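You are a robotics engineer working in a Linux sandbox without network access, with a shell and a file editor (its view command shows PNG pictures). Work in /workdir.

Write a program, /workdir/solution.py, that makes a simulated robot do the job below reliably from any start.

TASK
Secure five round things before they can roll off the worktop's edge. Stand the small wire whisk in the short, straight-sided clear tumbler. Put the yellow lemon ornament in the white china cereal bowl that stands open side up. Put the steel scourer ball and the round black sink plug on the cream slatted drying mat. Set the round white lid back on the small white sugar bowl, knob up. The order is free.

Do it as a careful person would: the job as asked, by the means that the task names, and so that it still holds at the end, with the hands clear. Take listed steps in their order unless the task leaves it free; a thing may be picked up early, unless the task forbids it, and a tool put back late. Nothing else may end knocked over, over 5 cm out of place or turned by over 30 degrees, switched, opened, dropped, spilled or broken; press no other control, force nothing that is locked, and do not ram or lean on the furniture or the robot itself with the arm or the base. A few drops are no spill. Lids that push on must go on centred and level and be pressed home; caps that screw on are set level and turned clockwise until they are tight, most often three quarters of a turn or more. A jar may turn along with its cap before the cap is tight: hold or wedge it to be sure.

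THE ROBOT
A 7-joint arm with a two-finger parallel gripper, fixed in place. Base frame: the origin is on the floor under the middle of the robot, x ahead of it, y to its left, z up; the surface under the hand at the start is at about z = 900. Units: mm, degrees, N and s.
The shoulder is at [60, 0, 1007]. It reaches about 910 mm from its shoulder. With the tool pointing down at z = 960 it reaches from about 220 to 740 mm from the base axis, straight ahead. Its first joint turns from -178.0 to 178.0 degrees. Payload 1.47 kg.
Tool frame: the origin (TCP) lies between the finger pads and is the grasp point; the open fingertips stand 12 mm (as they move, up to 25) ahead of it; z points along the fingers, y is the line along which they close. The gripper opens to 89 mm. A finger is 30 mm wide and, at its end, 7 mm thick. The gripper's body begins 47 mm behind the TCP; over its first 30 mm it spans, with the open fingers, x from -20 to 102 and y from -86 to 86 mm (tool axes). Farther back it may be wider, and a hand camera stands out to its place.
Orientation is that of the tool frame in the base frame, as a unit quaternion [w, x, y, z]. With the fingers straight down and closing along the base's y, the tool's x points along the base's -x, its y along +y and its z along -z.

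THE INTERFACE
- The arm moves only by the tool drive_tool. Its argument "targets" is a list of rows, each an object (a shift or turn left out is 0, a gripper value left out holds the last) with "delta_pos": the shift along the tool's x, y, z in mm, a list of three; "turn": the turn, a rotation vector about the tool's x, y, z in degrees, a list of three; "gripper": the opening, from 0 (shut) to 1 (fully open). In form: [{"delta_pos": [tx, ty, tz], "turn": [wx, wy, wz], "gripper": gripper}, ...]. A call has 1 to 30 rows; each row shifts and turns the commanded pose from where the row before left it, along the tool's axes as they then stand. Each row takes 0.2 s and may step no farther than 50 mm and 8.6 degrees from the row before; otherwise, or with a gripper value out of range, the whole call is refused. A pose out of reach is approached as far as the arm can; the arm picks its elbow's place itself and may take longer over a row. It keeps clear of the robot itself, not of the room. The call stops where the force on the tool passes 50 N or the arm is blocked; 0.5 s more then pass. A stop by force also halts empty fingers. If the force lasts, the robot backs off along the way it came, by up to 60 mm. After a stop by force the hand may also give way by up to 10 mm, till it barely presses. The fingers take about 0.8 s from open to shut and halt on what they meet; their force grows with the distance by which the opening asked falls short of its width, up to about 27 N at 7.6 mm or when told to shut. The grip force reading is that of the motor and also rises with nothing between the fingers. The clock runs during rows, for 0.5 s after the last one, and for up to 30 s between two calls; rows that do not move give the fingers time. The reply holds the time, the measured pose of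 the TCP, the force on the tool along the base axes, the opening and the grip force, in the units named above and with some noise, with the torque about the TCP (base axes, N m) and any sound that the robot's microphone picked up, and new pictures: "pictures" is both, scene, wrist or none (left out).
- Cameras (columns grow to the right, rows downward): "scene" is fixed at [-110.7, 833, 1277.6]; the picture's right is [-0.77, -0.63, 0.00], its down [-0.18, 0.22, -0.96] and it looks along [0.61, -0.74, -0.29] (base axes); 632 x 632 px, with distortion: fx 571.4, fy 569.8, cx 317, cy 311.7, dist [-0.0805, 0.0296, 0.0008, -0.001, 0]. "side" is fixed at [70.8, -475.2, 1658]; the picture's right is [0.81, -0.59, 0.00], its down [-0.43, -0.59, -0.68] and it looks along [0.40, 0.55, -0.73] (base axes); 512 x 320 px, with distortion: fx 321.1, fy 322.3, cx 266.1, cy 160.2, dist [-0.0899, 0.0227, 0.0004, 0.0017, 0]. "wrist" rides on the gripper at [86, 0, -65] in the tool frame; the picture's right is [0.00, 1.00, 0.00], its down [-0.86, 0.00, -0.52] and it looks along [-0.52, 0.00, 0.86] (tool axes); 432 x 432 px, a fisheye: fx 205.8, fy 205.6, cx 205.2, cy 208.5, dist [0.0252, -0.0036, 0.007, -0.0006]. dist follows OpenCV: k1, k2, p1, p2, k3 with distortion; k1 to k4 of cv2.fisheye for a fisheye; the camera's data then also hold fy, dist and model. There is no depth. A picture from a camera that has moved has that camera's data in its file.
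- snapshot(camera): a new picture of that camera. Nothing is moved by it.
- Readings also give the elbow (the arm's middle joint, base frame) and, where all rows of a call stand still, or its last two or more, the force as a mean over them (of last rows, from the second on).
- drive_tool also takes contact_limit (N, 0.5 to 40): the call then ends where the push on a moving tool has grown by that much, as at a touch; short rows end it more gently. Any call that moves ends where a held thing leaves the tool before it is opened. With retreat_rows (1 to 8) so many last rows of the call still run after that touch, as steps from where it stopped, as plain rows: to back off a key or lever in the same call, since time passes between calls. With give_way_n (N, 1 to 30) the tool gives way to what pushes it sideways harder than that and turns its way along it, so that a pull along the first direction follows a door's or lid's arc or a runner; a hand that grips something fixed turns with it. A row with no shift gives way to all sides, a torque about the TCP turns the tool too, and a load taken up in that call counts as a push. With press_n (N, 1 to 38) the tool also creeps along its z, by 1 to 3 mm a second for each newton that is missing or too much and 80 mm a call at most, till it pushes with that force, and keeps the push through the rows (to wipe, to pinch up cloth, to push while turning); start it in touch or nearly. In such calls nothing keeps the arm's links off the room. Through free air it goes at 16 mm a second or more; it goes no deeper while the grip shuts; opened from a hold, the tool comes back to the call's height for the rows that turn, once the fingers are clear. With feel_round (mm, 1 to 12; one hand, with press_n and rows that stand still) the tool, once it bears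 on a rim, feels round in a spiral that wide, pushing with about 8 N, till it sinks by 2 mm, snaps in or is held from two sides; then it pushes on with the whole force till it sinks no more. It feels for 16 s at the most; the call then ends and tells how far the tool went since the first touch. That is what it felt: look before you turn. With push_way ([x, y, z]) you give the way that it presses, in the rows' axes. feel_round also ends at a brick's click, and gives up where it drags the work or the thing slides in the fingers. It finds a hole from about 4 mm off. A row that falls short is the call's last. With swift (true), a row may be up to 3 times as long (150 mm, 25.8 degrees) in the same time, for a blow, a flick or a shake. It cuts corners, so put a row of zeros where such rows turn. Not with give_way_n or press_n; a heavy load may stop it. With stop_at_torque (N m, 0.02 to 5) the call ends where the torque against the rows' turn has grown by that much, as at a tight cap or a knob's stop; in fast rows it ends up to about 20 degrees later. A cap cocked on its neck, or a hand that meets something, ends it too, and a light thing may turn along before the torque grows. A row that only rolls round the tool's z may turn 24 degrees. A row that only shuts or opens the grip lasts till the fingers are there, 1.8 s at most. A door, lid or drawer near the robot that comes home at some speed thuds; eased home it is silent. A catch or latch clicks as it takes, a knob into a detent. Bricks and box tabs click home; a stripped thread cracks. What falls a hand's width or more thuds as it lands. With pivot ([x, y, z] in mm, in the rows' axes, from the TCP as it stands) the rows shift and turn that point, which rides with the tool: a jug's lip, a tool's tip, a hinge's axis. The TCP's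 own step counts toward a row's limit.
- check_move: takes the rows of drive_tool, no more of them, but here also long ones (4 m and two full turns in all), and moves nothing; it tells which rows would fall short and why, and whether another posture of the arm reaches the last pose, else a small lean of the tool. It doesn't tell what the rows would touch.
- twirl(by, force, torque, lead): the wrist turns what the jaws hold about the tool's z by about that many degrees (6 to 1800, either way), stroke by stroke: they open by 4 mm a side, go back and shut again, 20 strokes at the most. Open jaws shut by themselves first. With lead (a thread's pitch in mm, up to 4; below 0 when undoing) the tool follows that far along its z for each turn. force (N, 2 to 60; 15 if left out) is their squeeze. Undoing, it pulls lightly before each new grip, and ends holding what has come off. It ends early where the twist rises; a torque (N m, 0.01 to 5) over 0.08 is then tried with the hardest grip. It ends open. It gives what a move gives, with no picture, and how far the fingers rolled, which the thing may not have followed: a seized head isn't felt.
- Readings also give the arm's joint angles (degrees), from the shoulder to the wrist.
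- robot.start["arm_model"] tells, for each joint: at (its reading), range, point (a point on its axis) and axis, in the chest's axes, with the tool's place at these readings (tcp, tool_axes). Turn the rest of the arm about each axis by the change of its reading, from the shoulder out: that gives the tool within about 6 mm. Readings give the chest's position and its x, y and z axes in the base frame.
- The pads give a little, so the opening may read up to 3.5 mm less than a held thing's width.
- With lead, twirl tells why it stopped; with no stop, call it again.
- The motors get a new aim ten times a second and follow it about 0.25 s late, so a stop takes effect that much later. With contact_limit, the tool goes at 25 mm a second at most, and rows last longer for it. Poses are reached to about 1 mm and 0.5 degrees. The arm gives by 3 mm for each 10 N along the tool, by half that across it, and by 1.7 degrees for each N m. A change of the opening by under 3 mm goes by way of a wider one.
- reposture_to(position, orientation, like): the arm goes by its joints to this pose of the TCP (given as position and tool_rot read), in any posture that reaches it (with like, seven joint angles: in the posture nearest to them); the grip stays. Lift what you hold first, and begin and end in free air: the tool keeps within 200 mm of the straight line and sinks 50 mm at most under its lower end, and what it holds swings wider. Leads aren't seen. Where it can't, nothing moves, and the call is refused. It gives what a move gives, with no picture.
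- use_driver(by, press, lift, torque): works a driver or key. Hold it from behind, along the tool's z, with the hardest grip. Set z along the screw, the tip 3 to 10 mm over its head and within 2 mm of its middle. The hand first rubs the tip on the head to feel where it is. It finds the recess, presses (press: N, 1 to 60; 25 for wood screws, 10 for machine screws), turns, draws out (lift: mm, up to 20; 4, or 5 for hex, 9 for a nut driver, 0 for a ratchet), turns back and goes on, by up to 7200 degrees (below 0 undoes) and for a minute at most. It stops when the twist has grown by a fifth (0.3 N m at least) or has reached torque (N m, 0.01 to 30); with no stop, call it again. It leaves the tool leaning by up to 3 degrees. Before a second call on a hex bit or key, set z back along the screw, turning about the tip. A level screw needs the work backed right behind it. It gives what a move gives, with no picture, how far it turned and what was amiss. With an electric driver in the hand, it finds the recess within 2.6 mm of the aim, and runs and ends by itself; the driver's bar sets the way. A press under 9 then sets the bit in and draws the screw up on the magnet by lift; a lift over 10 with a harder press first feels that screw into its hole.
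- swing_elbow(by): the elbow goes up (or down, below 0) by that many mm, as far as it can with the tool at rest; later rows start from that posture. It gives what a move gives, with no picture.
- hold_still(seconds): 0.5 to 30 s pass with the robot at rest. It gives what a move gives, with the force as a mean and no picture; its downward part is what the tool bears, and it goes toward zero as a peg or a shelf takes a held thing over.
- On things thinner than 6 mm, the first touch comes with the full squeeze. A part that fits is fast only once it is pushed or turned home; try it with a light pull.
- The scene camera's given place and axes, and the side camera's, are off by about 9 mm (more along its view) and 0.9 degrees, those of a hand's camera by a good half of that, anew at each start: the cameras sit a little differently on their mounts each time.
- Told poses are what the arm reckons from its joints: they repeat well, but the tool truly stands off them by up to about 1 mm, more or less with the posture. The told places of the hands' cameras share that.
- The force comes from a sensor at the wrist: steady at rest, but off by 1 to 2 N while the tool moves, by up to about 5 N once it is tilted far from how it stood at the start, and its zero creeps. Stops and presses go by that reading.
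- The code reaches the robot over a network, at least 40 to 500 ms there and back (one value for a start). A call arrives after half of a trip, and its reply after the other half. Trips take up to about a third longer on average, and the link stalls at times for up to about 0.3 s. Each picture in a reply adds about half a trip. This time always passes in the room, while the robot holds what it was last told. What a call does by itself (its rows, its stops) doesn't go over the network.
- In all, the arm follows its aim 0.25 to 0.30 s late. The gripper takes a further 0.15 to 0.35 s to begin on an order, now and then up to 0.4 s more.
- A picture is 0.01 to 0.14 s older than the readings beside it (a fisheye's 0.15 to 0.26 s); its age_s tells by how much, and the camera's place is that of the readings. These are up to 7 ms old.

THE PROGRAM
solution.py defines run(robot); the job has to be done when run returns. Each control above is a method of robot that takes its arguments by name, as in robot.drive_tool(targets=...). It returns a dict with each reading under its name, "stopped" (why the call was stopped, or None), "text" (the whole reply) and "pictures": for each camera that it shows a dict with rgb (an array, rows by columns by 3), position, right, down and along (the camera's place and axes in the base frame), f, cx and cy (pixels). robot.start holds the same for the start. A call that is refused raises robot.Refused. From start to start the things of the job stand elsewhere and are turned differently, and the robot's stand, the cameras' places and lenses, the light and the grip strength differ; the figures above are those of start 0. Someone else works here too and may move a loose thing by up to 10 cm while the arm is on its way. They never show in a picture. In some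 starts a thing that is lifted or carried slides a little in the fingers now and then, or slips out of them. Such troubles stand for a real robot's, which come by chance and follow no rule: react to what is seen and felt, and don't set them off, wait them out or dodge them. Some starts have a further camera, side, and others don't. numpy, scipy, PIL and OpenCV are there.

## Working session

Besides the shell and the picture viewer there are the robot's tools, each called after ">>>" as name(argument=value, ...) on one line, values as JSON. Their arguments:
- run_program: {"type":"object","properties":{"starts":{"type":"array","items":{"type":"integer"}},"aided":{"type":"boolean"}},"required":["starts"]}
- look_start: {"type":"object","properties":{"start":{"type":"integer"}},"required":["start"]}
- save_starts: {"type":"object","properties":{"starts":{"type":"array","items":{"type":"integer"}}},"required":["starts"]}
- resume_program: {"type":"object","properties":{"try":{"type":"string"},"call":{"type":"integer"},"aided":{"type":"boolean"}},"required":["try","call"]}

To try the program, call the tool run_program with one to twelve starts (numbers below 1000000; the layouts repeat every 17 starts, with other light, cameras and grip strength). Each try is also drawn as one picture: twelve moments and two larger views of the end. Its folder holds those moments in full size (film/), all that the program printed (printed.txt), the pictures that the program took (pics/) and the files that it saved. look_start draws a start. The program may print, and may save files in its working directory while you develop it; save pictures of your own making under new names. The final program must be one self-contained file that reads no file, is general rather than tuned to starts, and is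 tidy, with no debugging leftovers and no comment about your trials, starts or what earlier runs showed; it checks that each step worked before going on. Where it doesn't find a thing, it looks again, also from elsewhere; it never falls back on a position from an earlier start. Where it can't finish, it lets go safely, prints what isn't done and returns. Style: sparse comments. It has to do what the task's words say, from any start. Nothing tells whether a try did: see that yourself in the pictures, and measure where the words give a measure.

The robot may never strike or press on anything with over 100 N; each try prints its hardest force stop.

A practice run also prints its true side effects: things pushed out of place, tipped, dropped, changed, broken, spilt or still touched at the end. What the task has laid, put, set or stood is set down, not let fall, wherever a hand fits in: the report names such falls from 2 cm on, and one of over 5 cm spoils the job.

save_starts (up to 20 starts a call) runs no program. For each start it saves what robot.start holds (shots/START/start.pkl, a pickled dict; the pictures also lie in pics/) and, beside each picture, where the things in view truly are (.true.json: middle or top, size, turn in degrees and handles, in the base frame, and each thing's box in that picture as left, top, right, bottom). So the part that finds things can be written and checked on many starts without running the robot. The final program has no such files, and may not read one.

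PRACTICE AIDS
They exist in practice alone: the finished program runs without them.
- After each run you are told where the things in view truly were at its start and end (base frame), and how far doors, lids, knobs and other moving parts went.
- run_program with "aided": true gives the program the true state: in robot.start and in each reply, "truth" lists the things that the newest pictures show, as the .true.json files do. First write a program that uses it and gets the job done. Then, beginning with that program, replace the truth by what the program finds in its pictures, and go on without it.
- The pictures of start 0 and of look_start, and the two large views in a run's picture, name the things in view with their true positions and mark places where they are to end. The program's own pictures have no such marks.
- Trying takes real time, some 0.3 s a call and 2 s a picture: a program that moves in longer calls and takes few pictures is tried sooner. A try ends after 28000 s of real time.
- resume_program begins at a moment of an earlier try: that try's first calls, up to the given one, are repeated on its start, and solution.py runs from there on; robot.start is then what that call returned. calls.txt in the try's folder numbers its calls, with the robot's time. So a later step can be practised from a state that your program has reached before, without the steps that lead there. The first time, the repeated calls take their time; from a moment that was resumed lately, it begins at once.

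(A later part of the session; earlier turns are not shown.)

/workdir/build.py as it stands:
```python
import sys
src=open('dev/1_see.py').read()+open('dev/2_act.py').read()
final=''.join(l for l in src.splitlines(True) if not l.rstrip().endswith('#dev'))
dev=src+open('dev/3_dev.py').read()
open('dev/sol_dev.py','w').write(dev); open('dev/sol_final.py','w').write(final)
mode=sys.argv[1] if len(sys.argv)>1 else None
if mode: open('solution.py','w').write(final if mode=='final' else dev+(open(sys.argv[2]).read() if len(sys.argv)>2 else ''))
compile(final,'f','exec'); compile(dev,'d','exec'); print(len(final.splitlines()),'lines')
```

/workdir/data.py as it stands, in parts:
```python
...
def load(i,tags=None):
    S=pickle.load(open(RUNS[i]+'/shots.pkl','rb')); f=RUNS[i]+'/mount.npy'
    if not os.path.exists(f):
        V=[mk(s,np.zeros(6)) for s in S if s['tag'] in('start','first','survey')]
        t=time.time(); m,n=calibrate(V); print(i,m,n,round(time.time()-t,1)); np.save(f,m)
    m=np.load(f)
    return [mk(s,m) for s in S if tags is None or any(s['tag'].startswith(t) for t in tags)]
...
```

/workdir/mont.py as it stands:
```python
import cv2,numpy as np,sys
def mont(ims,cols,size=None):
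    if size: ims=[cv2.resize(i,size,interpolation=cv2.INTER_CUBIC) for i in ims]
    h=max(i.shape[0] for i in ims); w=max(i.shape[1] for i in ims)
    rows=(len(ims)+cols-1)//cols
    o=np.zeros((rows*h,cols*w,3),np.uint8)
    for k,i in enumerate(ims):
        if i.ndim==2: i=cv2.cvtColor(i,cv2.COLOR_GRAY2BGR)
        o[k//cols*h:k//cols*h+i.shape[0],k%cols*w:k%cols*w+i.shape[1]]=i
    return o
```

View /workdir/v/a.png

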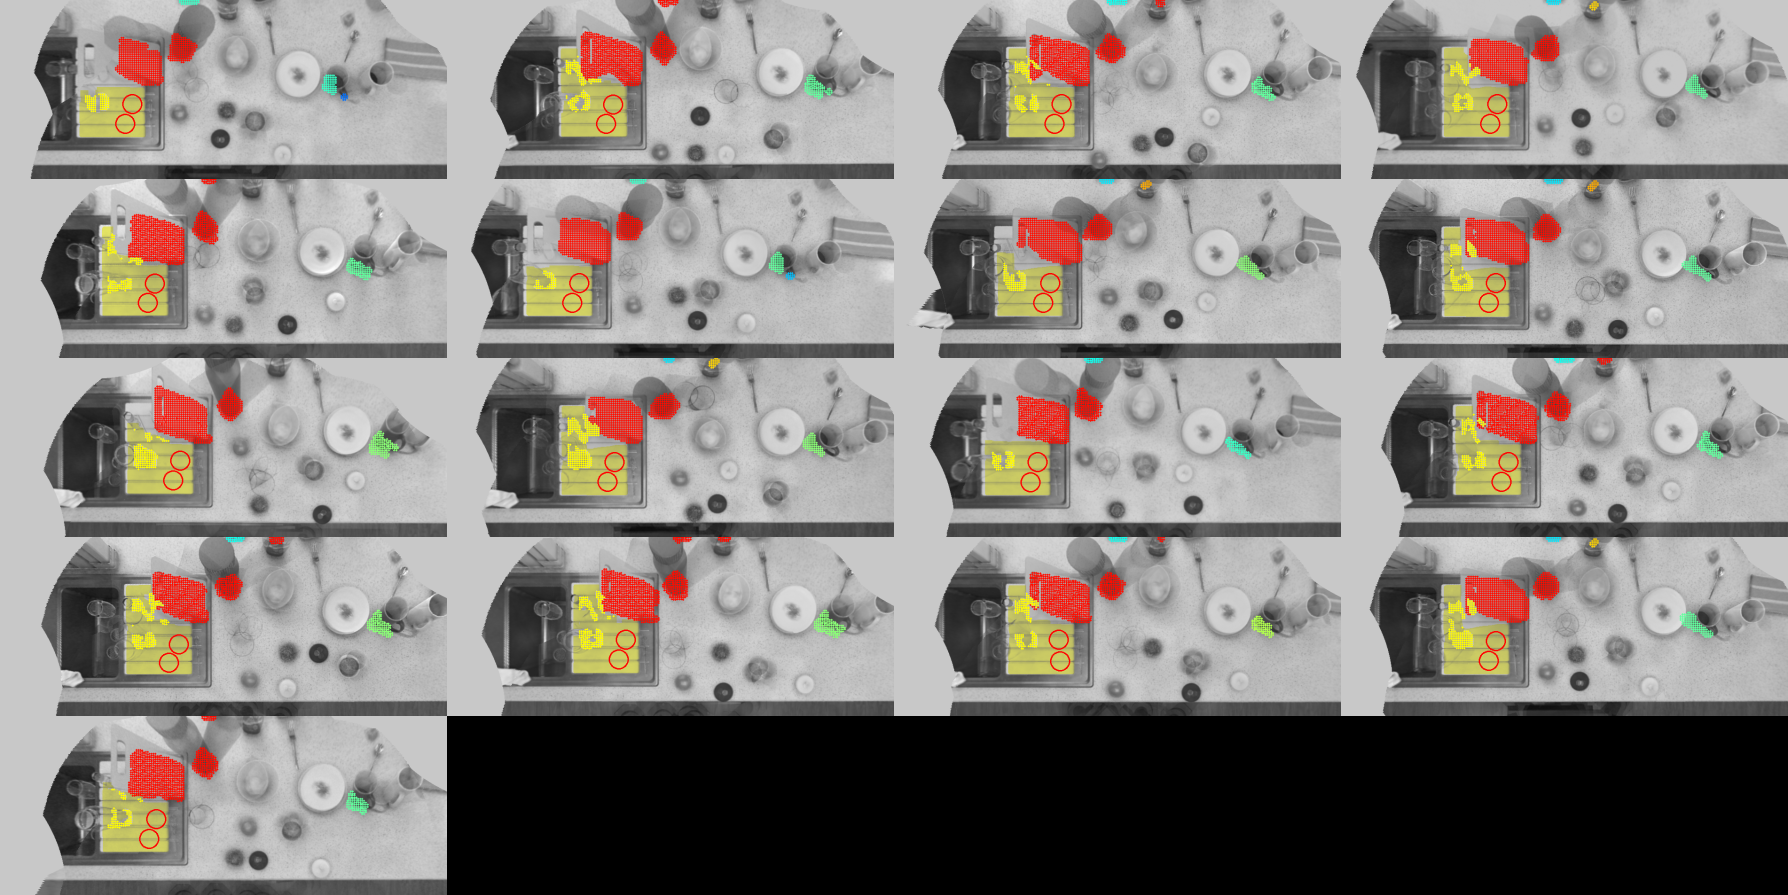

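```bash
cd /workdir; python build.py dev
```

```text
1129 lines
```

>>> run_program(starts=[1,3], aided=true)

```text
start 1: the program ran to its end; ended at 412 s after 254 calls; force stops 0; side effects: none; picture: runs/008_start1/film.png
truly, at the start (base frame, mm): mini whisk middle [297.0, 520.0, 908.0], turned -42.0 degrees; tumbler middle [667.0, 308.0, 946.0], turned 150.0 degrees; lemon ornament middle [281.0, 341.0, 923.0], turned -64.0 degrees; dirty bowl top [688.0, 514.0, 908.0], turned -56.0 degrees; steel scourer middle [386.0, 231.0, 917.0], turned -54.0 degrees; drying mat top [275.0, 700.0, 914.0], turned -45.0 degrees; sink plug middle [510.0, 328.0, 916.0], turned 13.0 degrees; sugar bowl lid middle [473.0, 135.0, 918.0], turned -85.0 degrees; sugar bowl middle [672.0, 37.0, 932.0], turned 163.0 degrees; mat slat middle [147.0, 605.0, 907.0], turned to 1.6 degrees (shut 0.0, open 178.0); mat slat middle [185.0, 644.0, 907.0], turned to 1.6 degrees (shut 0.0, open 178.0); tulip glass middle [193.0, 732.0, 980.0], turned -45.0 degrees; mat slat middle [224.0, 683.0, 908.0], turned to 0.1 degrees (shut 0.0, open 178.0)
truly, at the end (base frame, mm): mini whisk middle [682.0, 328.0, 983.0], turned 144.0 degrees; tumbler middle [667.0, 308.0, 946.0], turned 150.0 degrees; lemon ornament middle [688.0, 517.0, 931.0], turned -141.0 degrees; dirty bowl top [687.0, 515.0, 908.0], turned -55.0 degrees; steel scourer middle [225.0, 577.0, 930.0]; drying mat top [275.0, 700.0, 914.0], turned -45.0 degrees; sink plug middle [290.0, 641.0, 929.0], turned 62.0 degrees; sugar bowl lid middle [672.0, 38.0, 976.0], turned -100.0 degrees; sugar bowl middle [672.0, 37.0, 932.0], turned 163.0 degrees; chopping board middle [425.0, 730.0, 977.0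], turned -45.0 degrees; tulip glass middle [193.0, 732.0, 980.0], turned -45.0 degrees; bottle cap middle [604.0, 641.0, 1096.0], turned -45.0 degrees; bowl middle [390.0, 764.0, 949.0], turned -45.0 degrees; mat slat middle [224.0, 683.0, 908.0], turned to 0.0 degrees (shut 0.0, open 178.0); mat slat middle [185.0, 644.0, 907.0], turned to 1.6 degrees (shut 0.0, open 178.0); stone drying mat middle [263.0, 722.0, 908.0], turned -45.0 degrees
truly, parts that move: mat slat turns from 0 (shut) to 178 (open) degrees: 1.6 at the start, 1.6 to 1.6 on the way, 1.6 at the end; mat slat turns from 0 (shut) to 178 (open) degrees: 1.6 at the start, 1.6 to 1.6 on the way, 1.6 at the end; mat slat turns from 0 (shut) to 178 (open) degrees: 0.1 at the start, 0 to 0.1 on the way, 0 at the end; mat slat turns from 0 (shut) to 178 (open) degrees: 1.6 at the start, 1.6 to 1.6 on the way, 1.6 at the end; pull spout slides from 0 (shut) to 5 (open) mm: -0 at the start, -0 to -0 on the way, -0 at the end; start button slides from 0 (shut) to 2 (open) mm: -0 at the start, -0 to -0 on the way, -0 at the end; mat slat turns from 0 (shut) to 178 (open) degrees: -0.1 at the start, -0.1 to -0 on the way, -0 at the end; spray bottle trigger turns from 0 (shut) to 20 (open) degrees: -0 at the start, -0 to -0 on the way, -0 at the end
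SETBACK the hand was stopped on its way
SETBACK the hand was stopped on its way
SETBACK the hand was stopped on its way
SETBACK the hand was stopped on its way
SETBACK the hand was stopped on its way
SETBACK the hand was stopped on its way
SETBACK the hand was stopped on its way
Not done: the lemon is not secured, as the hand was stopped on its way.

start 3: the program ran to its end; ended at 642 s after 445 calls; force stops 0; side effects: none; picture: runs/008_start3/film.png
truly, at the start (base frame, mm): mini whisk middle [484.0, -191.0, 908.0], turned -132.0 degrees; tumbler middle [506.0, -435.0, 946.0], turned -36.0 degrees; lemon ornament middle [380.0, -264.0, 923.0], turned -172.0 degrees; dirty bowl top [400.0, -598.0, 908.0], turned 47.0 degrees; steel scourer middle [203.0, -315.0, 917.0], turned -168.0 degrees; drying mat top [665.0, -170.0, 914.0], turned -135.0 degrees; sink plug middle [295.0, -394.0, 916.0], turned -114.0 degrees; sugar bowl lid middle [207.0, -508.0, 918.0], turned 3.0 degrees; sugar bowl middle [50.0, -653.0, 932.0], turned -28.0 degrees; bottle cap middle [605.0, -498.0, 1096.0], turned -135.0 degrees
truly, at the end (base frame, mm): mini whisk middle [530.0, -428.0, 982.0], turned 107.0 degrees; tumbler middle [506.0, -435.0, 946.0], turned -36.0 degrees; lemon ornament middle [401.0, -600.0, 931.0], turned 167.0 degrees; dirty bowl top [400.0, -598.0, 908.0], turned 47.0 degrees; steel scourer middle [592.0, -181.0, 931.0]; drying mat top [665.0, -170.0, 914.0], turned -135.0 degrees; sink plug middle [553.0, -100.0, 928.0], turned -97.0 degrees; sugar bowl lid middle [279.0, -551.0, 918.0], turned -10.0 degrees; sugar bowl middle [50.0, -653.0, 932.0], turned -28.0 degrees; chopping board middle [695.0, -319.0, 977.0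], turned -135.0 degrees; bottle cap middle [605.0, -498.0, 1096.0], turned -135.0 degrees; bowl middle [728.0, -284.0, 949.0], turned -135.0 degrees; tulip glass middle [697.0, -87.0, 980.0], turned -135.0 degrees; mat slat middle [725.0, -196.0, 908.0], turned to -0.0 degrees (shut 0.0, open 178.0); stone drying mat middle [686.0, -157.0, 908.0], turned -135.0 degrees; drink bottle middle [605.0, -498.0, 1002.0], turned -135.0 degrees
truly, parts that move: mat slat turns from 0 (shut) to 178 (open) degrees: 1.6 at the start, 1.6 to 1.6 on the way, 1.6 at the end; mat slat turns from 0 (shut) to 178 (open) degrees: 1.6 at the start, 1.6 to 1.6 on the way, 1.6 at the end; mat slat turns from 0 (shut) to 178 (open) degrees: 0.1 at the start, 0 to 0.1 on the way, 0 at the end; mat slat turns from 0 (shut) to 178 (open) degrees: -0.1 at the start, -0.1 to -0 on the way, -0 at the end; pull spout slides from 0 (shut) to 5 (open) mm: -0 at the start, -0 to -0 on the way, -0 at the end; spray bottle trigger turns from 0 (shut) to 20 (open) degrees: -0 at the start, -0 to -0 on the way, -0 at the end; mat slat turns from 0 (shut) to 178 (open) degrees: -0.1 at the start, -0.1 to 1.6 on the way, -0 at the end
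SETBACK the fingers missed the lid
SETBACK the lid does not stay put
SETBACK the lid does not stay put
SETBACK the lid does not stay put
SETBACK the lid does not stay put
SETBACK the lid does not stay put
Not done: the lid is not secured, as the lid does not stay put.
```

```bash
cd /workdir; grep -v "^ go.*\] $" runs/008_start1/log.txt | cut -c1-260 | head -110
```

```text
 shot 0 survey
 grip 89 88.8 0.1 
 shot 1 survey
 shot 2 survey/sweep
 shot 3 survey/sweep
 shot 4 survey/sweep
 shot 5 survey/sweep
 shot 6 survey/sweep
 shot 7 survey/sweep
 shot 8 survey/sweep
 shot 9 survey/sweep
calibrated [ 6.2  0.9  4.7  0.3  0.3 -0.6] 1103 0.5
mat 0.059 65268.0
  locate cereal bowl 0.61 [687. 516.]  off [-0.7  2.4]
  spot cereal bowl [687.2 516.4 900. ] off [-0.8  2.4]
  locate tumbler 0.74 [666. 310.]  off [-0.9  1.8]
  spot tumbler [666.1 309.8 900. ] off [-0.9  1.8]
  locate sugar bowl 0.6 [672.  39.]  off [0.2 2.4]
  spot sugar bowl [672.   39.4 900. ] off [-0.   2.4]
  locate lid 0.83 [473. 137.]  off [-0.1  2.2]
  spot lid [473.  137.3 900. ] off [-0.   2.3]
  locate lemon 0.77 [281. 342.]  off [-0.1  1.5]
  spot lemon [281.  342.5 900. ] off [-0.   1.5]
  locate sink plug 0.63 [510. 330.]  off [-0.2  2.4]
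  spot sink plug [509.8 330.6 900. ] off [-0.2  2.6]
  locate scourer 0.6 [386. 232.]  off [0.4 1.2]
  spot scourer [386.2 232.2 900. ] off [0.2 1.2]
survey 45.0 388.0 [[225. 578. 913.]
 [288. 642. 913.]] 1052
== scourer 32.4
 plan 0 0 0
 shot 10 pick
  spot scourer [386.9 233.9 900. ] off [0.9 2.9]
 grip 89 88.8 0.0 
 shot 11 pick
  spot scourer [397.  234.6 900. ] off [11.   3.6]
 grip 40 43.5 12.3 
  true [385.0, 232.0, 937.0] None None
 place roll -15
 go 82.0 [225.2 578.9 933.7] err [ 0.6 -0.1 10.1] 0.1 F [0.0, -0.4, 2.6] w 43.5 11.6 J [87, 27, -17, 84, 8, 69, 9] stopped in row 10: the force on the tool changed by as much as was asked; the commanded pose now lies on the row's line, as far along as the tool
 rest 0.1
  true [225.0, 576.0, 929.0] None None
 grip 84 83.5 0.1 
 grip 89 88.3 0.2 
 shot 12 is_secured/overlook
  spot scourer [224.4 577.9 913. ] off [-0.6  0.9]
== sink plug 89.7
 plan 16 0 5
 shot 13 pick
  spot sink plug [509.9 330.  900. ] off [-0.1  2. ]
 grip 50 50.4 0.1 
 shot 14 pick
  spot sink plug [509.8 329.6 900. ] off [-0.2  1.6]
 grip 0 21.1 27.3 
  true [510.0, 329.0, 941.0] 0 [925.0, 957.0]
 place roll 15
 go 114.7 [288.5 641.6 941.8] err [ 0.9 -0.2 10.3] 0.1 F [0.0, 0.2, 0.4] w 21.1 28.1 J [77, 31, -10, 81, 12, 52, -22] stopped in row 9: the force on the tool changed by as much as was asked; the commanded pose now lies on the row's line, as far along as the to
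 rest 0.3
  true [290.0, 641.0, 929.0] 0 [913.0, 946.0]
 grip 35 34.7 0.1 
 grip 89 88.8 0.0 
 shot 15 is_secured/overlook
  spot sink plug [289.1 642.5 913. ] off [-0.9  1.5]
== lemon 123.4
 plan 32 0 10
 shot 16 pick
  spot lemon [280.8 341.7 900. ] off [-0.2  0.7]
 grip 89 88.8 0.0 
 shot 17 pick
  spot lemon [280.1 341.2 900. ] off [-0.9  0.2]
 grip 0 68.8 27.8 
  true [281.0, 342.0, 948.0] 0 [925.0, 971.0]
 shot 18 place
  spot cereal bowl [686.7 515.4 900. ] off [-1.3  1.4]
 place roll 0
 go 149.7 [686.7 515.4 932. ] err [ 0.  -0.4 10.2] 0.1 F [-0.3, 0.1, 0.4] w 68.8 27.7 J [51, 55, -24, 53, 26, 42, -11] stopped in row 10: the force on the tool changed by as much as was asked; the commanded pose now lies on the row's line, as far along as the 
 rest 0.2
  true [687.0, 514.0, 931.0] 0 [908.0, 954.0]
 grip 83 82.9 0.0 
 grip 89 88.8 0.1 
SETBACK the hand was stopped on its way
 grip 89 88.8 0.2 
== lemon 156.4
 plan 32 15 122
 shot 19 pick
  spot lemon [684.7 514.6 908. ] off [-2.3  0.6]
 grip 89 88.8 0.1 
 shot 20 pick
  spot lemon [684.6 513.8 908. ] off [-2.4 -0.2]
 grip 0 68.5 27.3 
  true [686.0, 515.0, 956.0] 0 [933.0, 979.0]
 shot 21 place
  spot cereal bowl [686.8 515.4 900. ] off [-1.2  1.4]
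 place roll 0
 go 179.9 [687.3 515.8 932. ] err [0.5 0.  9.4] 0.1 F [-0.3, -0.1, 0.9] w 68.5 27.3 J [43, 54, -8, 53, 9, 41, -4] stopped in row 10: the force on the tool changed by as much as was asked; the commanded pose now lies on the row's line, as far along as the tool 
 rest -0.6
  true [689.0, 516.0, 931.0] 0 [908.0, 954.0]
 grip 82 82.4 0.0 
 grip 89 88.8 0.1 
SETBACK the hand was stopped on its way
 grip 89 88.8 0.1 
== lemon 186.3
 plan 32 15 124
SETBACK the hand was stopped on its way
 grip 89 88.8 0.1 
== lemon 189.2
 plan 32 15 124
 shot 22 pick
  spot lemon [687.  516.6 908. ] off [-2.   0.6]
 grip 89 88.8 0.0 
```

```bash
cd /workdir; grep -v "^ go.*\] $" runs/008_start3/log.txt | sed -n '/== lid/,/== whisk/p' | cut -c1-200 | head -60
```

```text
== lid 161.3
 plan 16 0 5
 shot 20 pick
  spot lid [ 206.2 -508.4  900. ] off [-0.8 -0.4]
 grip 50 49.6 0.1 
 shot 21 pick
  spot lid [ 206.1 -507.6  900. ] off [-0.9  0.4]
 grip 0 0.0 22.3 
 grip 50 49.9 0.0 
SETBACK the fingers missed the lid
 grip 89 88.7 0.0 
== lid 177.1
 plan 16 0 5
 shot 22 pick
  spot lid [ 278.3 -551.6  900. ] off [-0.7 -0.6]
 plan 16 30 6
 shot 23 pick
  spot lid [ 277.5 -550.9  900. ] off [-1.5  0.1]
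 grip 50 49.9 0.0 
 shot 24 pick
  locate lid 0.38 [ 276. -550.] 2.0 off [-3.4  0.8]
SEARCH lid
 shot 25 pick/search/overlook
 shot 26 pick/search/overlook
  spot lid [ 278.4 -551.9  900. ] off [-0.6 -0.9]
 plan 16 30 6
 shot 27 pick
  spot lid [ 277.5 -550.9  900. ] off [-1.5  0.1]
 grip 50 49.9 0.1 
 shot 28 pick
  locate lid 0.38 [ 276. -550.] 1.6 off [-3.1  0.6]
SEARCH lid
 shot 29 pick/search/overlook
 shot 30 pick/search/overlook
  spot lid [ 278.3 -551.9  900. ] off [-0.7 -0.9]
 plan 16 30 6
 shot 31 pick
  spot lid [ 277.5 -550.8  900. ] off [-1.5  0.2]
 grip 50 49.9 0.0 
 shot 32 pick
  locate lid 0.39 [ 276. -550.] 1.4 off [-2.8  0.8]
SEARCH lid
 shot 33 pick/search/overlook
 shot 34 pick/search/overlook
  spot lid [ 278.2 -551.8  900. ] off [-0.8 -0.8]
 plan 16 30 6
 shot 35 pick
  spot lid [ 277.7 -551.2  900. ] off [-1.3 -0.2]
 grip 50 49.9 0.1 
 shot 36 pick
  locate lid 0.47 [ 276. -551.] 1.5 off [-2.7  0.5]
SEARCH lid
 shot 37 pick/search/overlook
 shot 38 pick/search/overlook
  spot lid [ 278.5 -551.7  900. ] off [-0.5 -0.7]
SETBACK the lid does not stay put
 grip 89 88.7 0.0 
== lid 241.9
 plan 16 30 6
 shot 39 pick
```

```bash
cd /workdir; grep -B7 -m2 "SETBACK" runs/008_start1/log.txt | cut -c1-420;  grep -A2 "== lemon 186" runs/008_start1/log.txt | cut -c1-420; sed -n '/== whisk/,$p' runs/008_start1/log.txt | grep -v "^ go.*\] $" | cut -c1-200; sed -n '/== lid/,/== whisk/p' runs/008_start1/log.txt | grep -v "^ go.*\] $" | cut -c1-150; tail -1 runs/008_start3/log.txt
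cat > sh2.py <<'EOF'
import sys,pickle,cv2,numpy as np
from mont import mont
S=pickle.load(open(sys.argv[1]+'/shots.pkl','rb')); ims=[]
for a in sys.argv[2:]:
  for i in (range(int(a.split('-')[0]),int(a.split('-')[1])+1) if '-' in a else [int(a)]):
    if i>=len(S): continue
    s=S[i]; im=np.ascontiguousarray(s['pic']['rgb'][...,::-1]); cv2.putText(im,f"{i} {s['tag']}",(2,425),0,0.5,(0,0,255),1); ims.append(im)
cv2.imwrite('v/a.png',mont(ims,4) if len(ims)<=8 else mont(ims,6,(300,300)))
EOF
python sh2.py runs/008_start3 20-25 32 36
```

```text
 go 149.7 [686.7 515.4 932. ] err [ 0.  -0.4 10.2] 0.1 F [-0.3, 0.1, 0.4] w 68.8 27.7 J [51, 55, -24, 53, 26, 42, -11] stopped in row 10: the force on the tool changed by as much as was asked; the commanded pose now lies on the row's line, as far along as the tool got
 rest 0.2
  true [687.0, 514.0, 931.0] 0 [908.0, 954.0]
 grip 83 82.9 0.0 
 go 152.6 [ 686.7  515.  1012.2] err [-0.2  0.1 -0.4] 0.5 F [-0.3, -0.1, 0.0] w 82.9 0.2 J [48, 55, -24, 41, 23, 54, -7] 
 grip 89 88.8 0.1 
 go 154.8 [ 686.6  515.  1078. ] err [ -0.9  -1.  -31.8] 0.3 F [-0.1, 0.2, -0.1] w 88.8 0.1 J [44, 62, -22, 22, 22, 65, -4] 
SETBACK the hand was stopped on its way
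--
 go 179.9 [687.3 515.8 932. ] err [0.5 0.  9.4] 0.1 F [-0.3, -0.1, 0.9] w 68.5 27.3 J [43, 54, -8, 53, 9, 41, -4] stopped in row 10: the force on the tool changed by as much as was asked; the commanded pose now lies on the row's line, as far along as the tool got
 rest -0.6
  true [689.0, 516.0, 931.0] 0 [908.0, 954.0]
 grip 82 82.4 0.0 
 go 182.5 [ 687.8  515.8 1011.4] err [-0.3  0.4 -1.2] 0.1 F [-0.2, 0.3, -0.7] w 82.4 0.1 J [42, 55, -8, 40, 8, 53, -2] 
 grip 89 88.8 0.1 
 go 184.8 [ 687.7  515.9 1078. ] err [ -0.8  -0.5 -37.1] 0.1 F [-0.5, 0.3, 0.6] w 88.8 0.0 J [41, 60, -6, 24, 6, 62, -1] 
SETBACK the hand was stopped on its way
== lemon 186.3
 plan 32 15 124
 go 187.6 [ 685.4  514.9 1062.2] err [ -0.8  -1.4 -13.9] 0.1 F [-0.2, 0.1, 0.3] w 88.8 0.0 J [41, 60, -6, 24, 6, 63, -1] 
== whisk 324.4
SEARCH whisk None
  candidate 0.22 [296. 519. 906.] off [-1.4 -1. ]
 shot 35 search_whisk/overlook
  whisk 0.33 0.44 [296. 521. 906.] 48.00000000000307 off [-1.  1.]
 shot 36 pick_whisk
  whisk 0.35 0.44 [295.8 520.6 906. ] 48.00000000000307 off [-1.2  0.6]
 grip 26 25.9 0.0 
 shot 37 pick_whisk
 whisk pre 35 0.38 [1.  1.2 6. ]
 go 358.7 [266.7 488.2 921.4] err [-0.4  0.3  9.5] 0.2 F [-0.3, -0.2, 0.5] w 25.9 0.2 J [40, 0, 26, 136, -43, 14, 58] stopped in row 14: the force on the tool changed by as much as was asked; the comm
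 floor 1.5
 grip 0 5.6 26.9 
  true [296.0, 520.0, 933.0] 3 [918.0, 947.0]
 stand roll -151
 shot 38 place_whisk
  spot tumbler [666.2 308.9 900. ] off [-0.8  0.9]
 go 378.4 [ 676.9  325.5 1024.2] err [ 0.3  0.6 15.1] 0.1 F [-0.7, 0.0, -0.3] w 5.6 26.5 J [22, 25, 1, 80, 20, 50, 136] stopped in row 11: the force on the tool changed by as much as was asked; the co
 rest 1.1
  true [679.0, 328.0, 991.0] 61 [909.0, 1073.0]
 grip 30 30.1 0.0 
 grip 89 88.8 0.0 
 shot 39 is_secured/overlook
 shot 40 is_secured/overlook
  spot tumbler [665.9 309.5 900. ] off [-1.1  1.5]
 leaning 0.2
 shot 41 sweep
 shot 42 sweep
 shot 43 sweep
 shot 44 sweep
  spot scourer [224.5 579.8 913. ] off [-0.5  2.8]
  spot sink plug [288.9 643.2 913. ] off [-1.1  2.2]
  spot lid [671.8  39.6 958. ] off [-0.2  1.6]
cpu 56.010300028
== lid 282.5
 plan 8 0 2
SETBACK the hand was stopped on its way
 grip 89 88.8 0.0 
== lid 285.1
 plan 8 0 2
 shot 31 pick
  spot lid [472.7 136.8 900. ] off [-0.3  1.8]
 grip 50 49.9 0.1 
 shot 32 pick
  spot lid [472.5 136.9 900. ] off [-0.5  1.9]
 grip 0 19.2 27.7 
  true [472.0, 135.0, 943.0] 0 [925.0, 961.0]
 shot 33 place
  spot sugar bowl [671.3  39.  900. ] off [-0.7  2. ]
 place roll 0
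 go 310.4 [671.   39.  995.5] err [ 0.2 -0.7 10.1] 0.1 F [-0.5, 0.4, 0.7] w 19.2 27.9 J [17, 21, -17, 86, 7, 65, -4] stopped in row 9: the force on th
 rest 0.1
  true [671.0, 38.0, 976.0] 0 [958.0, 994.0]
 grip 33 33.3 0.1 
 grip 0 0.0 21.2 
 go 317.3 [ 668.1   38.1 1011.9] err [-1.5  0.3  7.4] 0.1 F [-0.2, 0.3, 0.8] w 0.0 22.1 J [17, 20, -17, 85, 6, 67, -4] stopped in row 10: the force on
 knob True 1.6
  true [672.0, 38.0, 976.0] 0 [958.0, 994.0]
 grip 89 88.8 0.0 
 shot 34 is_secured/overlook
  spot lid [672.4  40.5 958. ] off [0.4 2.5]
== whisk 324.4
cpu 63.788764955
```

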